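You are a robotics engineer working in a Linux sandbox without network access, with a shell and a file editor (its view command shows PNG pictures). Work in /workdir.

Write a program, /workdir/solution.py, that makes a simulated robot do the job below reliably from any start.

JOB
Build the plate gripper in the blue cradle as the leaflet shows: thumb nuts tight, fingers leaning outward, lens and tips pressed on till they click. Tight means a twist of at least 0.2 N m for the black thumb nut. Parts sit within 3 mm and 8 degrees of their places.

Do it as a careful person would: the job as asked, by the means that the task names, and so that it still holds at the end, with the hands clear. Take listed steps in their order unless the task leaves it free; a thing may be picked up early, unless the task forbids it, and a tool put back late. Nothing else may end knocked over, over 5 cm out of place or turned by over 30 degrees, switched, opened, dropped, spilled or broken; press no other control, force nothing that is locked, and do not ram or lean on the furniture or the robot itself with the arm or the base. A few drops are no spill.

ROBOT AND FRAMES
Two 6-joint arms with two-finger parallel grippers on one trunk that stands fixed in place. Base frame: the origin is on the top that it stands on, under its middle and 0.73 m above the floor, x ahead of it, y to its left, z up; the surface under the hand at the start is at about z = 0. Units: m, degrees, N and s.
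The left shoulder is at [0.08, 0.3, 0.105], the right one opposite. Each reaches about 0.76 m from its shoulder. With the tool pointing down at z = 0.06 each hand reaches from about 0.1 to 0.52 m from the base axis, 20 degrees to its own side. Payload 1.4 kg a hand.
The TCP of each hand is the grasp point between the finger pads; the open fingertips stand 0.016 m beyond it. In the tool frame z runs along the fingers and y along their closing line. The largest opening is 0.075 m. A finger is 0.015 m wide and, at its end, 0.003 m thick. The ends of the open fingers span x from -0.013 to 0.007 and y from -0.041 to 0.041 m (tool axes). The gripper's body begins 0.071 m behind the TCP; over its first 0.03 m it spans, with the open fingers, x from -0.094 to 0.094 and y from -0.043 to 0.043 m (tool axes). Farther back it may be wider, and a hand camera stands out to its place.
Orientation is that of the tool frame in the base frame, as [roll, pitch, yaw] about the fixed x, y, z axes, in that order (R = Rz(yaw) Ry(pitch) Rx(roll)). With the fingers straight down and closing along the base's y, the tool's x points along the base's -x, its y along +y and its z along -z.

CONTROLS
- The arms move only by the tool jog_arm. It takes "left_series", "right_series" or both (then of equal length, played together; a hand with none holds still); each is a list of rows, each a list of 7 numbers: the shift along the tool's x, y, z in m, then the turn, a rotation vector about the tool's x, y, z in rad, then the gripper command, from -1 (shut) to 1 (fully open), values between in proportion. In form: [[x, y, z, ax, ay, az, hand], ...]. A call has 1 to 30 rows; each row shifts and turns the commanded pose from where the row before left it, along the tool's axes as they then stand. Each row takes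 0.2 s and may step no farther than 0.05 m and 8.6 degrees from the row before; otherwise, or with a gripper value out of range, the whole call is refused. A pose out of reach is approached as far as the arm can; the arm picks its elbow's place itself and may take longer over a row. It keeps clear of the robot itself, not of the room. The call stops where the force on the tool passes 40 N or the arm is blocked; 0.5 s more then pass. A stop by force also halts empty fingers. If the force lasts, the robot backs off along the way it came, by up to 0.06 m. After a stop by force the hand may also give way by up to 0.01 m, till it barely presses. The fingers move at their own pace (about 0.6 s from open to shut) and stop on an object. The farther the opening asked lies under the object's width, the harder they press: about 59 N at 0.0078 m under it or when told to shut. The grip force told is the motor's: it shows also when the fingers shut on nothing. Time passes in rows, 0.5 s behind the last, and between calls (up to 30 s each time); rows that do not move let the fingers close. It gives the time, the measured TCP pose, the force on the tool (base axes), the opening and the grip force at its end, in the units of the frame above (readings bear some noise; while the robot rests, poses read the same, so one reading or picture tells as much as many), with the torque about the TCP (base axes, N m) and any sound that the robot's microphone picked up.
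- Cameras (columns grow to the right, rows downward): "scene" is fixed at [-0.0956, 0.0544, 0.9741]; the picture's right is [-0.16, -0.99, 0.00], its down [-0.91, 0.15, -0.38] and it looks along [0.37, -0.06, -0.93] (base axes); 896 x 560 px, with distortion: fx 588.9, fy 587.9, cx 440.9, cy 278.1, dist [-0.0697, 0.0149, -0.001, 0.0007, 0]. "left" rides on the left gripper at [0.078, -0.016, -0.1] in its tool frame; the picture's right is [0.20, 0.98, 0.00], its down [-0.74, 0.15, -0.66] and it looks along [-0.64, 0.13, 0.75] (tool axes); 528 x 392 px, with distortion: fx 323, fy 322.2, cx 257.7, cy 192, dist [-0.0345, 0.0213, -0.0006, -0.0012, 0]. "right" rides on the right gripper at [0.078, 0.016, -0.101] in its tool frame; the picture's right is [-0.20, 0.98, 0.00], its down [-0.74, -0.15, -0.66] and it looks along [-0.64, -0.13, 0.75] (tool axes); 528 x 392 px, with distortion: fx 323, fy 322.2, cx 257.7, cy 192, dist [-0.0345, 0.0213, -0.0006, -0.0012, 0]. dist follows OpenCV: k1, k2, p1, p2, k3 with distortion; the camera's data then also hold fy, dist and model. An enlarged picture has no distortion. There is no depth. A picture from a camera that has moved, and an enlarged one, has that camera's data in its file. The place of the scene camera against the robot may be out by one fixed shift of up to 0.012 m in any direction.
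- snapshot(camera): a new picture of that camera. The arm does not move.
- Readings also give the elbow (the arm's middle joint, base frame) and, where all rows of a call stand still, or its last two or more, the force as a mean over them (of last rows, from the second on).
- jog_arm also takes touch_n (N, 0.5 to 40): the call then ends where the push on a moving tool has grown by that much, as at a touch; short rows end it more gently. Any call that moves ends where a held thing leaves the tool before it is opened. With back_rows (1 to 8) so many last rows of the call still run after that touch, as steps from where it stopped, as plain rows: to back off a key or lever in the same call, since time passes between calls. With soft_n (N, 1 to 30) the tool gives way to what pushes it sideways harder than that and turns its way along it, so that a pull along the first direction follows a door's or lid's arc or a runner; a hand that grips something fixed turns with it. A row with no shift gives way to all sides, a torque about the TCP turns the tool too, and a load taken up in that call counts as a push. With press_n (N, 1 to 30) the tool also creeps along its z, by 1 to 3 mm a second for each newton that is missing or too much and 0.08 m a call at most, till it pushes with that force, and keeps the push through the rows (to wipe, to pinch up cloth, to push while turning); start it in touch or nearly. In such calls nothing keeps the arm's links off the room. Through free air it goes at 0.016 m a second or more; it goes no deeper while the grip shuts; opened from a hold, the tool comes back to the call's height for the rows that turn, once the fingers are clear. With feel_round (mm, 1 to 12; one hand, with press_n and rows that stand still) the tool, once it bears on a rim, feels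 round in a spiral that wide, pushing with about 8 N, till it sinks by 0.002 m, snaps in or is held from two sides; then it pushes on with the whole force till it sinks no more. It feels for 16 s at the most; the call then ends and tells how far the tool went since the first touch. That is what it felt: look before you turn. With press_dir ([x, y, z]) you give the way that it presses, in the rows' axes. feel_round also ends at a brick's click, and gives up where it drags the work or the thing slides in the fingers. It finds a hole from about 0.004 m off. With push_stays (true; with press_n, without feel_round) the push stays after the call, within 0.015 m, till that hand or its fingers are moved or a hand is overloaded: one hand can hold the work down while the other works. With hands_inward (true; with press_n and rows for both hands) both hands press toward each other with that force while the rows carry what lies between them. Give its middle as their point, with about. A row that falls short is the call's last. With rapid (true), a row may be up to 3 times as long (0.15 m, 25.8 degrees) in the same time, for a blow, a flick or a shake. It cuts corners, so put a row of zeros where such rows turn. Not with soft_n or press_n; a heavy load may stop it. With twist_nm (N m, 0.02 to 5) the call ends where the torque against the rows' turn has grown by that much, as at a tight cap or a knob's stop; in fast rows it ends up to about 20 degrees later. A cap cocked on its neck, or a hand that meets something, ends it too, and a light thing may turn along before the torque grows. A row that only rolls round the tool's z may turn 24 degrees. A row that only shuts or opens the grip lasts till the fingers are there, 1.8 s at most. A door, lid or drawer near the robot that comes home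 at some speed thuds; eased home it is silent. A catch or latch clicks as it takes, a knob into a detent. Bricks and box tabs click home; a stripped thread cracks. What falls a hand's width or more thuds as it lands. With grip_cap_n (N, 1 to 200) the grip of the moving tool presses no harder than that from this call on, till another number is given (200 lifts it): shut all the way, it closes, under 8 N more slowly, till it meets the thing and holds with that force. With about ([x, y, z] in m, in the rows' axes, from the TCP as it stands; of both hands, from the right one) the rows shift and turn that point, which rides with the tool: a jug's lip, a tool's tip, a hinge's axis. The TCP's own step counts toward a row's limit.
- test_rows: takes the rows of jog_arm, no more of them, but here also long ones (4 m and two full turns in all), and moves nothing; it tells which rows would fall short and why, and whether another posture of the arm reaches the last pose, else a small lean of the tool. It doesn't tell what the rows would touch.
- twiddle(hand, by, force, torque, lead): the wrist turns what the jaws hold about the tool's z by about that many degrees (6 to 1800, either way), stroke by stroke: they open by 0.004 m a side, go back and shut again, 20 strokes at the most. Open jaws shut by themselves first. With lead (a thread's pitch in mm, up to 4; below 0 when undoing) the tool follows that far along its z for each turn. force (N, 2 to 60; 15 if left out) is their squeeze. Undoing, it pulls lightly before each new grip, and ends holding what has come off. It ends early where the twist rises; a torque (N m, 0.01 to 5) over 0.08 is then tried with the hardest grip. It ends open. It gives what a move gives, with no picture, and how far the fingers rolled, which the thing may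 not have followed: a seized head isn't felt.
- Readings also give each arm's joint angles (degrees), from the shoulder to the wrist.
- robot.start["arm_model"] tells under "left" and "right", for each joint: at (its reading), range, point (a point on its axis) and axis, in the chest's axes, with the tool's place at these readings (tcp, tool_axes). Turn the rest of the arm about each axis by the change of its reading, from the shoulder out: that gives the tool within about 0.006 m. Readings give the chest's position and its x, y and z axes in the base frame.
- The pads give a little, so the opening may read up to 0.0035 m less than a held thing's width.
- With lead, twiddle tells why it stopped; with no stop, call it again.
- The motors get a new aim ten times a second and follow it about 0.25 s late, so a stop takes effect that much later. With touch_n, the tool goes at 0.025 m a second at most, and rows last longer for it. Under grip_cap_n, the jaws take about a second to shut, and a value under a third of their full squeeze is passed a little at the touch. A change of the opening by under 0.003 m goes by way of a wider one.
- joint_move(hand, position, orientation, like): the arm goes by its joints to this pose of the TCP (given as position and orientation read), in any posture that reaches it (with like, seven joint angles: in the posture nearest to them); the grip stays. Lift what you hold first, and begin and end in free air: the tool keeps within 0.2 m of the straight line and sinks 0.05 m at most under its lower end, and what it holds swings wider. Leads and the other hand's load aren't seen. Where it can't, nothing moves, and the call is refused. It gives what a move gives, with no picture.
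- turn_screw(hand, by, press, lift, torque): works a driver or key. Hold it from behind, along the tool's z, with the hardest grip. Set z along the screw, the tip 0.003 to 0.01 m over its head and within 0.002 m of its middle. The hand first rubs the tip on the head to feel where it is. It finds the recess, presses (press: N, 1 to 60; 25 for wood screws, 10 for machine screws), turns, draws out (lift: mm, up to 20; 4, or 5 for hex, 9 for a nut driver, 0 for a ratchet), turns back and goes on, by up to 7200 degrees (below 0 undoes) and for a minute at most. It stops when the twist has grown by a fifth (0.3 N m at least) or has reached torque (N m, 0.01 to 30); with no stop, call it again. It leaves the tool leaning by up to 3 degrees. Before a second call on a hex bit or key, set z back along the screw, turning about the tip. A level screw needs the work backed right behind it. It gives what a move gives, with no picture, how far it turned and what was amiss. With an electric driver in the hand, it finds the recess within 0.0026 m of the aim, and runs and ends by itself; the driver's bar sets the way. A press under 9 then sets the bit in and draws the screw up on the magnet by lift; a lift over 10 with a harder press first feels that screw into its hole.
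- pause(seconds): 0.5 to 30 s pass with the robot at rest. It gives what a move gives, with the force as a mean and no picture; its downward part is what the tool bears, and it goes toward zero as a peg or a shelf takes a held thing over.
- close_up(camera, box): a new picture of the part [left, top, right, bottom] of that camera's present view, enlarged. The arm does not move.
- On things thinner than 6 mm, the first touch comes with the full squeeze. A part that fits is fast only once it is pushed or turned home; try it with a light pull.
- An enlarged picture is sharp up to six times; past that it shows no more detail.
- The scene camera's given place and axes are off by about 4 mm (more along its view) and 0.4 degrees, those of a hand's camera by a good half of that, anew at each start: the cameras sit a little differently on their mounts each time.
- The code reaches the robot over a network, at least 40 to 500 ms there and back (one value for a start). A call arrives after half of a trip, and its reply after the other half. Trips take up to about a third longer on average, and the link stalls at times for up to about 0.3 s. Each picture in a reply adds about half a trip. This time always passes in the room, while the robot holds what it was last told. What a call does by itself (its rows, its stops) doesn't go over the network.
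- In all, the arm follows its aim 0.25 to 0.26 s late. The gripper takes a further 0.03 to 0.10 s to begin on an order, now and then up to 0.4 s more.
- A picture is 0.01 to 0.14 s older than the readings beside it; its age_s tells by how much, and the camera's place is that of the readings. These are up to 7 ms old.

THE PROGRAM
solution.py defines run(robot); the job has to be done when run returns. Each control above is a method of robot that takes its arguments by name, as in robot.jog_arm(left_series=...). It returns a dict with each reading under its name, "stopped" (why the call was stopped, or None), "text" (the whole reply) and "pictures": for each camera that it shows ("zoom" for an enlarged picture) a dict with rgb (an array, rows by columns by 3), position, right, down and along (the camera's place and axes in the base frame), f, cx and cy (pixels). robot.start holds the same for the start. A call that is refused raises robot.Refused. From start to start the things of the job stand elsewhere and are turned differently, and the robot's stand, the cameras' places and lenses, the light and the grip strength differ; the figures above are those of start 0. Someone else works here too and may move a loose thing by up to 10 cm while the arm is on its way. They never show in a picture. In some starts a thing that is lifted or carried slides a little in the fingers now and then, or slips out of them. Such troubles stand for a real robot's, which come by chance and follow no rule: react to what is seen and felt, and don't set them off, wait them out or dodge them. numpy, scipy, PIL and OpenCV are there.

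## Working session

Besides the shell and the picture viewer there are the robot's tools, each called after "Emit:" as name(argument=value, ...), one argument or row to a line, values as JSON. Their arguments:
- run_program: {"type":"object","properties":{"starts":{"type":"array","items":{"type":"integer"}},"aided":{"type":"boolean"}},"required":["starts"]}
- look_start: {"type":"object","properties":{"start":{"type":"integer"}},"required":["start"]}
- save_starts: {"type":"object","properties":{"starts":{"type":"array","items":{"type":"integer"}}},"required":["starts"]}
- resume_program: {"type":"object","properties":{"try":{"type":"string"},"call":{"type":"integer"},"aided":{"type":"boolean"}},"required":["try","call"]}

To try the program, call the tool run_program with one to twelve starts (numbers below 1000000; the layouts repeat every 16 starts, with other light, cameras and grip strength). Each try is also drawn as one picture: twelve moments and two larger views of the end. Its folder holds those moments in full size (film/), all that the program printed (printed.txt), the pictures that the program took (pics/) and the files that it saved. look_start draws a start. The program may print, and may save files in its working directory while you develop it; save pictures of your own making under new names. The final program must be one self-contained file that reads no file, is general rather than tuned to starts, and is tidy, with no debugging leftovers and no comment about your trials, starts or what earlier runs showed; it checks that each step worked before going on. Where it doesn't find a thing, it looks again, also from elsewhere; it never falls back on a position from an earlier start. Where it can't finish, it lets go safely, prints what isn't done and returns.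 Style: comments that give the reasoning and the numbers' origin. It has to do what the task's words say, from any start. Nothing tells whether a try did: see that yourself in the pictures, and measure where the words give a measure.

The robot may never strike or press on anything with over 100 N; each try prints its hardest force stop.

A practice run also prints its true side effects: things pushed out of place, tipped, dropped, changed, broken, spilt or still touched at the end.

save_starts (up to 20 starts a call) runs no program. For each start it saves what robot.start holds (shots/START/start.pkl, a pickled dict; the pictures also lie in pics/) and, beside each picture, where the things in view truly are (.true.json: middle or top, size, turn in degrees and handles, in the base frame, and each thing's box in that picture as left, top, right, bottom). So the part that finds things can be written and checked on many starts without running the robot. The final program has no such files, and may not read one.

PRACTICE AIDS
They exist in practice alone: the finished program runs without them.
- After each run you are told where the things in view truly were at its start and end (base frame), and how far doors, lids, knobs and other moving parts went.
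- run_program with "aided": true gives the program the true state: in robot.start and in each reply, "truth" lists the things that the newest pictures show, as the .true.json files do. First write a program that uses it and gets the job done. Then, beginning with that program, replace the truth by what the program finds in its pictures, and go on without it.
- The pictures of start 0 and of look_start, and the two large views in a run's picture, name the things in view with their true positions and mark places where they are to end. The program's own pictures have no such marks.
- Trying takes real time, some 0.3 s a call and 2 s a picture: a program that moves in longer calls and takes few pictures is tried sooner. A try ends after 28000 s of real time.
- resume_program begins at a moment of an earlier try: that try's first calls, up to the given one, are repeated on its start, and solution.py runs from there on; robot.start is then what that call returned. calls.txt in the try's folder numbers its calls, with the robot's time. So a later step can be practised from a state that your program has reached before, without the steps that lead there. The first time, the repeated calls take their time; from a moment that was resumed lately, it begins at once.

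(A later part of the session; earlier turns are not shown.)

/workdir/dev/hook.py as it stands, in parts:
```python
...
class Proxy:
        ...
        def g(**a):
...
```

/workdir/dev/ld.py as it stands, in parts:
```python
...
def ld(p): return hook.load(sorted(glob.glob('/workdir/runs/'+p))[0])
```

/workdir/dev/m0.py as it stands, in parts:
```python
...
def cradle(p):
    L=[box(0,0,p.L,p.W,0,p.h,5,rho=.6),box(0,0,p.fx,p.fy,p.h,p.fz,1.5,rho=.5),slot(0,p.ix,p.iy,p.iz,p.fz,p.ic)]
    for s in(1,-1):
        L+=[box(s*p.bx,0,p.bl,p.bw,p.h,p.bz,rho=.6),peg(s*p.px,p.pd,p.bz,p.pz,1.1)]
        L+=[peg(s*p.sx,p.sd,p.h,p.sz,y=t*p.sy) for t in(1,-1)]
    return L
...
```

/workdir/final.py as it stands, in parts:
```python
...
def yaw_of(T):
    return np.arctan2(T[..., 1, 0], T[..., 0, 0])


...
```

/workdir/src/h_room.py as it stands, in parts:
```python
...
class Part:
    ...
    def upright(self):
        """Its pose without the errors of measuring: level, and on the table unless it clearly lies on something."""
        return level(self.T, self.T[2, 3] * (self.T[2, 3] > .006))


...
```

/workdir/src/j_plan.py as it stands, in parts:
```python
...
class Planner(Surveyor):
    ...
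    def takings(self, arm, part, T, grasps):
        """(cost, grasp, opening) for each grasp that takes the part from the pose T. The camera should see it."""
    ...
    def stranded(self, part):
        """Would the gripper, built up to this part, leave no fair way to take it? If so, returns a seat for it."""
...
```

```bash
cd /workdir; cat src/head.txt src/g_kinds.py src/h_room.py
```

```text
"""Builds the plate gripper in the blue cradle, in the leaflet's order.

The arms' readings are millimetres and degrees off, and the parts fit within a millimetre. So all
that must be exact is measured in the hand cameras, by laying models of the things over close-ups:

1. Survey: find the cradle, the leaflet's stand, the table's edges and the parts, and calibrate
   both arms against the cradle.
2. For each part: choose a hand and a grasp that suit both ends, find the part anew, grip it, measure
   it in the jaws, align it over its seat by sight, press it in, let go and inspect it. Nuts are then
   turned till their twist is read; lens and tips are pressed till they click.
3. After a setback (a part moved, slid or fell, or a move stopped) the hands are freed, what is
   missing is looked for, and the step is planned again.

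Lengths are in metres and angles in radians, unless a comment or a factor (MM, DEG) says otherwise.
"""
from f_table import *  # build: skip


# ----------------------------------------------------------------------------
# What the leaflet says about each kind of part, and how to hold it
# ----------------------------------------------------------------------------

DOWN = np.diag([-1.0, 1.0, -1.0])
TIP_Z = 14.5 * MM  # the fingertips meet the table with the TCP this high
ALONG, ACROSS, ANY = (0, 180), (90, 270), tuple(range(0, 360, 15))
TILTS = (-12, 0, 8, 16, 24, 32, 40, 48)
# Close by the arm's base the tool leans outward, to keep the camera off the shoulder. Beyond the ordinary
# reach a part is pinched by its top, with the tool nearly level and rolled to keep the camera off the table.
OUTWARD, STEEP, BANKS = (-20, -26, -32), (48, 52, 56, 60, 64), range(-40, 41, 10)
TOPS = {"motor": (0, 26, 28, ALONG), "housing": (0, 16, 52, ALONG), "disc": (0, 9, 28, ACROSS), "slider": (9, 24, 12, ALONG),
        "cover": (0, 13, 22, ANY), "nut": (0, 9, 25, ANY), "lens": (0, 5.5, 22, ANY), "finger": (14, 54.5, 7.9, ANY),
        "tip": (0, 10.5, 17, ANY)}
WEIGHTS = {"motor": 1.6, "housing": 3.5, "cover": 1.4}  # N, by the wrist's reading; the rest weigh too little to matter

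# The root of the area that a part covers in a picture, in mm at its distance: least and most.
PATCHES = {"motor": (25, 90), "housing": (35, 220), "disc": (12, 45), "slider": (14, 70), "cover": (35, 220),
           "nut": (12, 40), "lens": (9, 35), "finger": (12, 75), "tip": (8, 30)}


class Grasp:
    """A pose of the tool in a part's frame. Grasps of one family differ only by the part's symmetry."""

    def __init__(self, G, width, cost, family, fits):
        self.G, self.width, self.cost, self.family, self.fits = G, width, cost, family, fits


class Kind:
    """grips: (x of the middle, height of the fingertips, width, headings, cost, fit for mounting), in mm.

    A heading is the direction from the hand's camera to the fingers; they close
    across it and may tilt about their closing line. seats: (x, z, yaw) in the
    frame of the part below. entry and clear: how far over its seat the part's
    close fit begins, and where it is clear of all that is below; rest: where
    a thread or a catch stops it.
    """

    def __init__(self, name, title, colour, period, grips, below, seats, entry, clear=0, rest=0):
        self.name, self.title, self.colour, self.shape = name, title, colour, SHAPES[name]
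        self.period, self.below, self.entry, self.clear = period, below, entry * MM, max(entry, clear) * MM
        self.seats = [flat(x * MM, 0, yaw * DEG, z * MM) for x, z, yaw in seats]
        self.blocks = blocks_of(HOUSING_BLOCKS if name == "housing" else self.shape.lofts)
        self.rest, self.weight, self.patch = rest * MM, WEIGHTS.get(name, 0.0), PATCHES[name]
        self.height = self.shape.corners[:, 2].max()
        self.ends = np.outer(BOTH, EX) * self.shape.corners[:, 0].max() * (.8 if period else 0)
        self.swing = min(MM / max(self.ends[0, 0], 1e-9), 5 * DEG)  # the yaw that moves its ends by 1 mm
        self.grasps = self.grasps_of(grips, TILTS, (0,))
        self.stretches = self.grasps_of(grips, OUTWARD + STEEP[1:], (0,))
        self.stretches += self.grasps_of([(*TOPS[name], 1, False)], STEEP, BANKS)

    def grasps_of(self, grips, tilts, banks):
        grasps = []
        for (x, z, width, headings, cost, fits), tilt, bank in itertools.product(grips, tilts, banks):
            s, c = np.sin(tilt * DEG), np.cos(tilt * DEG)
            pad = np.array([(5 * s - 1) * MM, 0, TIP_Z - 4 * MM])  # on the part's axis
            low = 4 * MM * c + max((6.7 * MM - pad[0]) * s, (-6 * MM - pad[0]) * s)  # down to the lowest corner
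            for heading in headings:
                R = spin(2, heading * DEG) @ spin(1, -tilt * DEG) @ DOWN @ spin(2, bank * DEG)
                G = pose(R, np.array([x * MM, 0, z * MM + low]) - R @ pad)
                family = (x, z, width, bank, tilt, heading % self.period if self.period else 0)
                grasps.append(Grasp(G, width * MM, cost + ((tilt - 6) / 22) ** 2 + (bank / 15) ** 2, family, fits))
        return grasps

    def twin(self, T, like):
        """Of the poses that the part's symmetry makes alike, the one nearest to like."""
        turn = yaw_of(inv(T) @ like)
        period = self.period * DEG
        return T @ flat(0, 0, np.round(turn / period) * period if period else turn)


def blocks_of(lofts):
    """A box or an upright cylinder round each solid loft: middle, half sizes and corner radius."""
    blocks = []
    for sections, sign, _ in lofts:
        points = np.concatenate(sections) * MM
        half = np.ptp(points, axis=0) / 2
        if sign > 0:
            blocks.append([*(points.min(0) + half), *half, half[0] if len(sections[0]) in (16, 32) else 0])
    return np.array(blocks)


HOUSING_BLOCKS = (
    [box(0, 180, 52, 0, 8)] + [box(0, 132, 8.2, 8, 17, y=21.9 * s) for s in BOTH]
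    + [box(0, 132, 4.1, 17, 24.4, y=24 * s) for s in BOTH] + [box(78 * s, 24, 52, 8, 24.4) for s in BOTH]
    + [peg(78 * s, 5.6, 24.4, 40.2) for s in BOTH])

KINDS = {kind.name: kind for kind in (  # in the leaflet's order
    Kind("motor", "drive motor", "plain", 180,
         [(0, 19, 28, ALONG, 0, True), (0, 19, 44, ACROSS, .2, True)], "cradle", [(0, 8, 0)], 14),
    Kind("housing", "housing", "plain", 180,
         [(x, 8, 52, ALONG, abs(x) / 20, x == 0) for x in (0, 30, -30)], "cradle", [(0, 42, 0)], 7.2, 16.2),
    Kind("disc", "crank disc", "gold", 180, [(0, 1.8, 32, ANY, 0, True)], "motor", [(0, 42, 0)], 8.2),
    Kind("slider", "jaw slider", "red", 360,
         [(9, 9.5, 16, ALONG, 0, True), (9, 9.5, 14, ACROSS, .1, True)],
         "housing", [(23.5, 17, 0), (-23.5, 17, 180)], 7.4),
    Kind("cover", "cover", "plain", 180, [(0, 8.5, 22, ANY, 0, True)], "housing", [(0, 24.4, 0)], 15.8, 26.6),
    Kind("nut", "thumb nut", "black", 0, [(0, 5, 25, ANY, 0, True)], "housing", [(78, 30.4, 0), (-78, 30.4, 0)], 9.8, rest=6.6),
    Kind("lens", "lamp lens", "green", 0, [(0, 2.5, 22, ANY, 0, True)], "cover", [(0, 20, 0)], 7.2, rest=3.5),
    Kind("finger", "finger", "plain", 360,
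         [(0, 5, 24, ALONG, 0, True), (7, 25, 13.9, ALONG, .8, True), (14, 54.5, 7.9, ANY, 2, False)],
         "slider", [(9, 22, 0)], 12),
    Kind("tip", "finger tip", "orange", 0, [(0, 2.5, 17, ANY, 0, True)], "finger", [(14, 52.6, 0)], 11.3, rest=4),
)}
CRADLE_BLOCKS = blocks_of(CRADLE.lofts[:7])
NEEDED = {"motor": 1, "housing": 1, "disc": 1, "slider": 2, "cover": 1, "nut": 2, "lens": 1, "finger": 2, "tip": 2}
from g_kinds import *  # build: skip


# ----------------------------------------------------------------------------
# What stands where, and ways for the arms between it all
# ----------------------------------------------------------------------------

class Part:
    def __init__(self, kind, T, score=1.0):
        self.kind, self.T, self.score = kind, T, score
        self.seat = None  # once it is mounted
        self.slack = False  # of a nut that is on its stud but not yet tight

    @property
    def solid(self):
        return self.kind.shape, self.T

    @property
    def upright(self):
        """Its pose without the errors of measuring: level, and on the table unless it clearly lies on something."""
        return level(self.T, self.T[2, 3] * (self.T[2, 3] > .006))


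class Seat:
    """A place for a part on the part below, or on the cradle."""

    def __init__(self, below, offset):
        self.below, self.offset = below, offset


# The jaw's foot is a long beam that the hand's camera does not see; the room it takes is read off side views.
JAW_ROOM = [(-68, -97, 7, 3, 31), (-50, -97, 7, 3, 27), (-41, -64, 7, 2.4, 20)] + JAW[2:]


@functools.lru_cache(64)
def hand_points(width):
    """Points on both faces of the jaws, as x, y, z and radius in the tool frame."""
    z, x0, x1, y0, y1 = np.array(JAW_ROOM).T
    points = []
    for level in (TIP_Z / MM, 10, 5, 0, -6, -14, -23, -32, -41, -50, -60):
        low, high, inner, outer = (np.interp(level, z, v) for v in (x0, x1, y0, y1))
        for x in np.linspace(low, high, int((high - low) / (5 if level > -15 else 11)) + 2):
            points += [(x, s * (width / MM / 2 + y), level, 0) for s in BOTH for y in (inner, outer)]
    return np.array(points) * MM


# Balls round the gripper's body (tool frame, mm), and round the robot's camera pole (base frame, m).
BODY = np.array([(x, y, -86, 21) for x in (-78, -44, -8) for y in (-28, 0, 28)]
                + [(-44, 0, -120, 38), (-44, 0, -150, 38), (20, 0, -110, 12), (50, 0, -108, 12)]) * MM
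POLE = np.array([(.02, 0, .02, .065), (.02, 0, .075, .05)]
                + [(.02 - .3 * t, 0, .075 + t, .04) for t in np.arange(.04, .5, .04)])
BASE_PLATE = np.array([.042, .105])  # half the size of the plate under each arm
TRUNK = np.r_[POLE, [[*base[:2], z, .05] for base in BASES.values() for z in (.02, .08, .14)]]


def behind_trunk(eyes, spots, margin=0.0):
    """Which lines of sight pass through the pole or an arm's base."""
    ray, blocked = spots - eyes, False
    for ball in TRUNK:
        t = np.clip(((ball[:3] - eyes) * ray).sum(-1) / (ray * ray).sum(-1), 0, 1)
        blocked |= np.linalg.norm(eyes + t[..., None] * ray - ball[:3], axis=-1) < ball[3] + margin
    return blocked


def arm_balls(arm, Q):
    """Balls round the gripper's body, the camera and the links (the last seven) for each posture."""
    T, P, axes = chain(arm.base, Q)
    local = np.r_[BODY, [[.084, arm.mount[1, 3], -.108, .0165]]]
    links = [P[:, 4] - .035 * axes[:, 4], P[:, 3]] + [P[:, 3] + t * (P[:, 2] - P[:, 3]) for t in (.25, .5, .75, 1)]
    links += [P[:, 2] + t * (P[:, 1] - P[:, 2]) for t in (.25, .5, .75, 1)] + [P[:, 0] + .04 * EZ]
    radii = np.r_[local[:, 3], .048, .042, .04, .04, .045, .05, .045, .04, .04, .045, .045]
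    return np.concatenate([move(T, local[:, :3]), np.stack(links, 1)], 1), radii, len(local)


def block_distance(points, block, T):
    p = np.abs(move(inv(T).astype(np.float32), points) - block[:3].astype(np.float32))
    x, y, z = p[..., 0] - (block[3] - block[6]), p[..., 1] - (block[4] - block[6]), p[..., 2] - block[5]
    side = np.hypot(np.maximum(x, 0), np.maximum(y, 0)) + np.minimum(np.maximum(x, y), 0) - block[6]
    return np.hypot(np.maximum(side, 0), np.maximum(z, 0)) + np.minimum(np.maximum(side, z), 0)


PARKED = 35


def stance(arm, azimuth, wrist=84):
    """The drawn-in posture for looking over the table; the azimuth counts outward. Both are in degrees."""
    return np.array([arm.side * azimuth, -15, 108, wrist, 0, 0]) * DEG + arm.errors[0]


class Room:
    def __init__(self, arms):
        self.arms, self.parts = arms, []
        self.cradle = self.leaflet = None
        self.outline = None  # the table's edges as rows (nx, ny, d); walls stand behind some of them
        self.floor = 0.0  # raised while the parts' places are not known

    def solids(self, skip=()):
        return [(CRADLE, self.cradle)] + [p.solid for p in self.parts if p not in skip]

    def blocks(self, skip=()):
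        return [(CRADLE_BLOCKS, self.cradle)] + [(p.kind.blocks, p.T) for p in self.parts if p not in skip]

    def hidden(self, spot, eyes, skip=()):
        """From which of the eyes a spot cannot be seen."""
        blocked = [shape.hides(move(inv(T), eyes), move(inv(T), spot)) for shape, T in self.solids(skip)]
        return np.any(blocked, 0) | behind_trunk(eyes, spot)

    def mounted(self):
        return [p for p in self.parts if p.seat]

    def pose_of(self, seat):
        return (seat.below.T if seat.below else self.cradle) @ seat.offset

    def clearance(self, arm, Q, width, held=None, skip=(), also=(), floor=None, now=False):
        """The least distance, for each posture, of arm and held part from all else.

        held: (kind, pose in the tool); also: further (blocks, pose) pairs to keep clear of. The other
        arm is taken as it stands now, or else as parked.
        """
        Q = np.reshape(Q, (-1, 6))
        result, ok = np.full(len(Q), -1.0), ~np.isnan(Q).any(1)
        if not ok.any():
            return result
        balls, radii, n = arm_balls(arm, Q[ok])
        local = hand_points(round(width, 3))[:, :3]
        if held:
            local = np.r_[local, move(held[1], held[0].shape.P[::max(1, len(held[0].shape.P) // 200)])]
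        fine = move(forward(arm.base, Q[ok]), local).astype(np.float32)
        X = np.concatenate([fine, balls[:, :-5].astype(np.float32)], 1)
        r = np.r_[np.zeros(len(local)), radii[:-5]].astype(np.float32)
        least = (X[..., 2] - r).min(1) - (self.floor if floor is None else floor)
        low, high = (X - r[:, None]).min(1) - .03, (X + r[:, None]).max(1) + .03
        for blocks, T in self.blocks(skip) + list(also):
            for block, middle in zip(blocks, move(T, blocks[:, :3])):
                size = np.abs(T[:3, :3]) @ block[3:6]
                i = np.flatnonzero(((middle + size > low) & (middle - size < high)).all(1))
                if len(i):
                    least[i] = np.minimum(least[i], (block_distance(X[i], block, T) - r).min(1))
        # The leaflet, the walls and the robot itself are known less well, and get extra room.
        X, r = np.concatenate([fine[:, ::3], balls[:, :-5]], 1), np.r_[np.zeros(len(local[::3])), radii[:-5]]
        board = np.array([.1, 0, .11, .1, BOARD_WIDTH / 2, .2, 0])
        least = np.minimum(least, (block_distance(X, board, self.leaflet @ BOARD_LEAN) - r).min(1) - .006)
        inside = -(X[..., :2] @ self.outline[:, :2].T + self.outline[:, 2]).max(-1) - r
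        home = .2 - np.linalg.norm(X[..., :2] - arm.base[:2], axis=-1) - r
        least = np.minimum(least, np.maximum(inside, home).min(1))
        other = next(a for a in self.arms if a is not arm)
        q = other.q if now else stance(other, PARKED)
        centres, sizes, _ = arm_balls(other, q[None])
        fingers = move(forward(other.base, q), [-.03, 0, -.035])
        others = np.r_[POLE, np.c_[centres[0], sizes + .015], [[*fingers, .075]]]
        for ball in others:
            least = np.minimum(least, (np.linalg.norm(X - ball[:3], axis=-1) - r).min(1) - ball[3])
        # The robot keeps the hand off its own upper arm and base, and goes by its readings in that.
        # Its margin varies from none to 10 mm, so this room counts half.
        read = Q[ok] - arm.errors[0]
        balls = arm_balls(arm, read)[0]
        X = np.concatenate([move(forward(arm.base, read), local[::3]), balls[:, :n]], 1)
        for k in range(-5, 0):
            apart = np.linalg.norm(X - balls[:, k, None], axis=-1) - r[:X.shape[1]] - radii[k]
            least = np.minimum(least, apart.min(1) / 2 - .0005)
        result[ok] = least
        return result

    def reach(self, arm, T):
        """Joint angles for each pose, the tool leant away from the shoulder as little as it must be."""
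        T = np.reshape(T, (-1, 4, 4))
        d = T[:, :3, 3] - arm.base
        H = spin(2, np.arctan2(d[:, 1], d[:, 0]))[:, None]
        R = H @ spin(1, -np.arange(0, 50, 2) * DEG) @ np.swapaxes(H, -1, -2) @ T[:, None, :3, :3]
        Q = arm.solve(pose(R, T[:, None, :3, 3]), 2.5 * DEG)
        return Q[np.arange(len(Q)), np.isnan(Q).any(-1).argmin(1)]

    def rise(self, arm, q, height):
        """Postures from q straight up, drawing in a little where the arm is stretched."""
        T = forward(arm.base, q)
        steps = np.linspace(0, height, int(height / .012) + 2)[1:, None]
        for inward in (0, .4, .8):
            Q = self.reach(arm, shifted(T, steps * (EZ + inward * unit((arm.base - T[:3, 3]) * [1, 1, 0]))))
            if not np.isnan(Q).any():
                return [q] + list(Q) * bool(height)
        return None

    def route(self, arm, goal, width, held=None, skip=()):
        """A way to the goal: up, across by the joints, and down; as low as leaves 15 mm of room.

        An empty hand crosses over the tallest loose part if it can, as that may have been moved.
        """
        tallest = max([p.kind.height for p in self.parts if not p.seat and not held], default=0)
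        start, best = arm.q, (-1, None)
        z0, z1 = forward(arm.base, np.array([start, goal]))[:, 2, 3]
        ends = self.clearance(arm, [start, goal], width, held, skip, now=True)
        ends_of_swing = [(q[0], q[5]) for q in (start, goal)]  # stops on the way, drawn in: (azimuth, roll)
        vias = [[], [np.mean(ends_of_swing, 0)], ends_of_swing]
        vias += [[(arm.side * azimuth * DEG, q[5]) for q in (start, goal)] for azimuth in (-30, 10)]
        for via, level in itertools.product(vias, (None, 0, .02, .045, .07, .1, .135, .17)):
            if level is None:
                up, down = [start], [goal]
            else:
                top = max(z0, z1, level + min(z0, z1)) + .2 * level
                up, down = self.rise(arm, start, top - z0), self.rise(arm, goal, top - z1)
            if up is None or down is None:
                continue
            stops = [up[-1]] + [np.r_[azimuth, np.array([-12, 92, 78, 0]) * DEG, roll] for azimuth, roll in via]
            across = [q for a, b in zip(stops, stops[1:] + down[-1:]) for q in between(arm, a, b, bool(held))]
            path = up[1:] + up[-1:] * (len(up) > 1) + across + down[::-1] * (len(down) > 1)
            # Near its ends the way need only be as free as they are; the need grows with the distance from them.
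            p = forward(arm.base, np.array([start] + path))[:, :3, 3]
            swung = np.abs(np.diff([start] + path, axis=0)).max(1) * .05
            gone = np.cumsum(np.maximum(np.linalg.norm(np.diff(p, axis=0)[:, :2], axis=1), swung))
            need = np.minimum(.015, np.minimum(min(ends[0], .003) - .001 + .3 * gone,
                                               min(ends[1], .003) - .001 + .3 * (gone[-1] - gone)))
            spare = (self.clearance(arm, path, width, held, skip, now=True) - need).min()
            midway = np.minimum(gone, gone[-1] - gone) > .04
            spare = min(spare, max((p[1:, 2] - TIP_Z - tallest - .005)[midway].min(initial=0), -.001))
            if spare >= 0:
                return path
            best = max(best, (spare, path), key=lambda b: b[0])
        if best[0] < -.009:
            raise NoWay("no free way for the %s arm" % arm.hand)
        return best[1]

    def viewpoints(self, arm, target, distances, width, held=None):
        """Free postures whose camera has the target in the open part of its picture, beyond the fingers."""
        d = target - arm.base
        grid = np.array(list(itertools.product(range(-105, 106, 15), range(0, 46, 9), (-18, 0, 18), distances)))
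        roll, lean, swing = grid[:, :3].T * DEG
        R = spin(2, np.arctan2(d[1], d[0])) @ spin(1, -lean) @ spin(0, swing) @ spin(2, roll) @ DOWN
        seen = arm.mount[:3, 3] + grid[:, 3:] * unit(np.array([-.38, .08 * arm.side, .92]))
        Q = arm.solve(pose(R, target - (R @ seen[..., None])[..., 0]), 5 * DEG)
        Q = Q[~np.isnan(Q).any(1)]
        return Q[self.clearance(arm, Q, width, held) > .02]


def between(arm, a, b, gently=False):
    """Postures from a to b by the joints, one a row, starting and ending slowly."""
    p = forward(arm.base, np.linspace(a, b, 9))[:, :3, 3]
    length = np.linalg.norm(np.diff(p, axis=0), axis=1).max() * 8
    turn = np.linalg.norm(rotvec(forward(arm.base, a)[:3, :3].T @ forward(arm.base, b)[:3, :3]))
    rows = max(length / (.024 if gently else .032), max(turn, np.abs(b - a).max()) / (6.3 * DEG))
    speed = np.minimum(np.minimum(np.arange(1, rows + 3), np.arange(1, rows + 3)[::-1]) / 2.5, 1)
    return list(a + np.cumsum(speed)[:, None] / speed.sum() * (b - a))
```

```bash
cd /workdir; cat dev/ld.py; cat dev/hook.py; ls runs | tail -20; cat > dev/q13b.py <<'E'
from ld import *
for d in ('033_start13','033_start29','033_start45','033_start61'):
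    job=ld(d+'/s*survey*')
    far=lambda p:min(np.linalg.norm(p.T[:3,3]-a.base) for a in job.arms)
    part=max(job.parts,key=far); print(d,part.kind.name,part.T[:3,3],far(part), job.cradle[:3,3], yaw_of(job.cradle)/DEG)
    for arm in job.arms:
        tk=job.takings(arm,part,part.upright,part.kind.stretches)
        print('  ',arm.hand,[(round(c,1),g.family,round(yaw_of(part.upright@g.G)/DEG),round(o*1e3)) for c,g,o in tk], arm.errors[0]/DEG)
    print('  stranded',job.stranded(part) is not None)
E
cd dev; time python q13b.py
```

```text
import sys,glob,pickle,time; sys.path[:0]=['/workdir/src','/workdir/dev']
from l_build import *
import hook
def ld(p): return hook.load(sorted(glob.glob('/workdir/runs/'+p))[0])
"""development only: logs calls, saves and loads states"""
import pickle,time,os,json,sys,copy,io
import numpy as np, cv2
STOP=(); PROXY=None; SHOW=True; SAVE=True; DUMP=True
np.set_printoptions(precision=2,suppress=True,linewidth=200)
KEYS={'pictures','left_mean force','right_mean force',"left joints allow a turn about the tool's z of","right joints allow a turn about the tool's z of"}
class Proxy:
    def __init__(s,robot):
        global PROXY; PROXY=s
        s._r=robot; s.start=robot.start; s.Refused=robot.Refused; s.n=0; s.t=0; s.k0=False
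    def __getattr__(s,k):
        if k.startswith('_'): raise AttributeError(k)
        f=getattr(s._r,k)
        def g(**a):
            r=f(**a); s.n+=1; s.t=r.get('time_s',s.t)
            if k!='close_up':
                with open('replies.txt','a') as o: o.write(json.dumps([s.n,k,{x:y for x,y in r.items() if x not in('pictures','text','truth')}],default=str)+'\n')
            new=[x for x in r if x not in KEYS and k!='close_up']; KEYS.update(new)
            if s.k0 and new: log('NEWKEYS',{x:str(r[x])[:150] for x in new})
            s.k0|=k!='close_up'
            if r.get('heard'): log('HEARD',r['heard'])
            if r.get('stopped'): log('STOPPED',r['stopped'][:110])
            return r
        return g
def six(x): return np.r_[x[:3]*1e3,np.degrees(x[3:])]
def log(*a):
    t=' '.join('%.2f'%x if isinstance(x,(float,np.floating)) else str(x) for x in a)
    if PROXY is None: print(t); return
    with open('log.txt','a') as o: o.write('%d %.0f %s\n'%(PROXY.n,PROXY.t,t))
def show(view,things,tag):
    if not SHOW: return
    from c_vision import Edges
    im=cv2.resize((255*(view.rgb/255.)**.7).astype(np.uint8),None,fx=1.5,fy=1.5,interpolation=cv2.INTER_CUBIC)
    for i,th in enumerate(things):
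        for p in (Edges(view,*th,[t for t in things if t is not th]).u+.5)*1.5-.5: cv2.circle(im,(int(round(p[0]*8)),int(round(p[1]*8))),6,[(0,255,0),(255,0,255),(0,255,255)][min(i,2)],-1,cv2.LINE_AA,3)
    if PROXY and DUMP:
        from g_kinds import KINDS
        from d_parts import CRADLE
        names={id(k.shape):k.name for k in KINDS.values()}; names[id(CRADLE)]='cradle'
        os.makedirs('vw',exist_ok=True)
        pickle.dump(dict(png=cv2.imencode('.png',view.rgb)[1],f=view.f,c=view.c,camera=view.camera,tool=view.tool,width=view.arm.width,things=[(names.get(id(s)),T) for s,T in things]),open('vw/%03d_%s.pkl'%(PROXY.n,tag),'wb'))
    d='ov' if PROXY else '/workdir/pics/ov'; os.makedirs(d,exist_ok=True); cv2.imwrite('%s/%03d_%s.jpg'%(d,PROXY.n if PROXY else len(os.listdir(d)),tag),im[...,::-1])
class P(pickle.Pickler):
    def persistent_id(s,o):
        n=type(o).__name__
        if n=='Kind': return 'K'+o.name
        if n=='Proxy': return 'P'
        if PROXY and o is PROXY.Refused: return 'R'
    def reducer_override(s,o):
        if type(o).__name__=='HandView': return (remake,(),{k:v for k,v in o.__dict__.items() if k not in('cache','F')},None,None,setview)
        return NotImplemented
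def remake():
    from e_arm import HandView
    return HandView.__new__(HandView)
def setview(v,d):
    from c_vision import OPPONENT
    v.__dict__.update(d); v.cache={}
class U(pickle.Unpickler):
    def persistent_load(s,k):
        from g_kinds import KINDS
        return PROXY if k=='P' else (PROXY.Refused if PROXY else KeyError) if k=='R' else KINDS[k[1:]]
def save(job,name):
    if not SAVE or PROXY is None: return
    with open('s%03d_%s.pkl'%(PROXY.n,name),'wb') as f: P(f).dump(job)
def load(path):
    job=U(open(path,'rb')).load()
    for a in job.arms:
        if not hasattr(a,'lags'): a.lags=np.radians(np.outer([1,-1],[.45,.8,.9,.65,.7,.55])); a.last_way=np.zeros(6); a.last_lag=np.zeros(6)
        a.__dict__.setdefault('clicked',False)
        if not hasattr(a,'weight'): a.weight=0.; a.burden=np.zeros(3)
        if 'read' not in a.__dict__:
            from a_kin import inverse,read_pose; a.read=inverse(a.told_base,read_pose(a.reply,a.hand))
    for k,v in dict(load=None,leads=[],visited=[],failures=[],trying=None,handy=[]).items(): job.__dict__.setdefault(k,v)
    if isinstance(job.leads,list): job.leads={}
    if 'bare' not in job.__dict__:
        from f_table import ground_map; job.bare=ground_map(job.views,'table')
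    if PROXY: job.refused=PROXY.Refused
    for p in job.parts: p.__dict__.setdefault('slack',False)
    if PROXY: PROXY.n=int(os.path.basename(path)[1:4])
    return job
def moved(arm,path):
    if PROXY is None: return
    with open('moves.pkl','ab') as f: pickle.dump(dict(n=PROXY.n,t=PROXY.t,h=arm.hand,path=np.array(path),read=arm.read,q=arm.q,force=arm.force,torque=arm.reply[arm.hand+'_ft_torque'],stopped=arm.reply['stopped'],width=arm.width),f)
def moves(path):
    out=[]
    with open(path,'rb') as f:
        while True:
            try: out.append(pickle.load(f))
            except EOFError: return out
030_start4
030_start6
030_start7
030_start8
030_start9
031_start4
032_start11
032_start12
032_start13
032_start14
032_start15
032_start16
032_start17
032_start19
032_start21
032_start4
033_start13
033_start29
033_start45
033_start61
033_start13 tip [ 0.75 -0.14 -0.  ] 0.7231979719500198 [ 0.37 -0.16  0.  ] 134.59391094954515
   left [] [ 0.11 -0.2   0.23  1.94  0.46  4.06]
   right [(np.float64(9.7), (0, 10.5, 17, 30, 60, 0), 147, 26), (np.float64(6.8), (0, 10.5, 17, 40, 60, 0), 137, 31)] [-0.18 -0.21 -0.25 -2.6   0.25 -3.87]
  stranded False
033_start29 tip [ 0.76 -0.14 -0.  ] 0.7263959427917177 [ 0.37 -0.16  0.  ] 134.80419684243319
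   left [] [0.26 0.39 0.1  1.8  0.42 4.16]
   right [(np.float64(7.8), (0, 10.5, 17, 40, 60, 0), 133, 31)] [-0.33  0.43 -0.45 -2.7   0.34 -4.33]
  stranded True
033_start45 tip [ 0.75 -0.14 -0.  ] 0.7228413801270211 [ 0.36 -0.16  0.  ] 134.78486101066676
   left [] [ 0.27 -0.38 -0.38  1.87  0.45  3.92]
   right [(np.float64(6.6), (0, 10.5, 17, 30, 60, 0), 144, 31), (np.float64(5.8), (0, 10.5, 17, 40, 60, 0), 134, 31)] [-0.05  0.01 -0.93 -1.93  0.27 -3.92]
  stranded False
033_start61 tip [ 0.75 -0.14 -0.  ] 0.7205218063986888 [ 0.37 -0.16  0.  ] 134.4863304667759
   left [] [ 0.16 -0.19  0.2   1.99  0.44  4.21]
   right [(np.float64(7.1), (0, 10.5, 17, 40, 60, 0), 136, 31)] [-0.11 -0.4  -0.25 -2.66  0.27 -3.86]
  stranded True
real	0m16.042s
user	0m13.860s
sys	0m1.738s
```

Emit:
look_start(
  start=13,
)

```text
time_s: 0.0
left_position: [0.3057, 0.2943, 0.1252]
left_orientation: [-179.3, -0.2, -179.9]
left_wrist_force: [0.0, -0.1, 0.9]
left_ft_torque: [0.01, -0.01, 0.0]
left_grip_width: 0.0749
left_finger_force: 0.0
left_joint angles: [0.7, 4.0, 0.0, 100.5, 75.7, 89.3, 0.8]
left_elbow: [0.0975, 0.3001, 0.3648]
right_position: [0.3984, -0.2949, 0.1254]
right_orientation: [179.4, -0.4, 179.8]
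right_wrist_force: [-0.5, 0.0, -0.1]
right_ft_torque: [-0.01, 0.01, -0.04]
right_grip_width: 0.0748
right_finger_force: 0.0
right_joint angles: [0.5, 25.3, 0.0, 73.6, 81.5, 89.4, 0.7]
right_elbow: [0.1923, -0.3002, 0.3435]
chest position: [0.0, -0.0, 0.105]
chest axes: [[1.0, 0.0, 0.0], [0.0, 1.0, 0.0], [0.0, 0.0, 1.0]]
pictures: runs/034_start13/pics/000_scene.png, runs/034_start13/pics/000_right.png, runs/034_start13/pics/000_left.png
```

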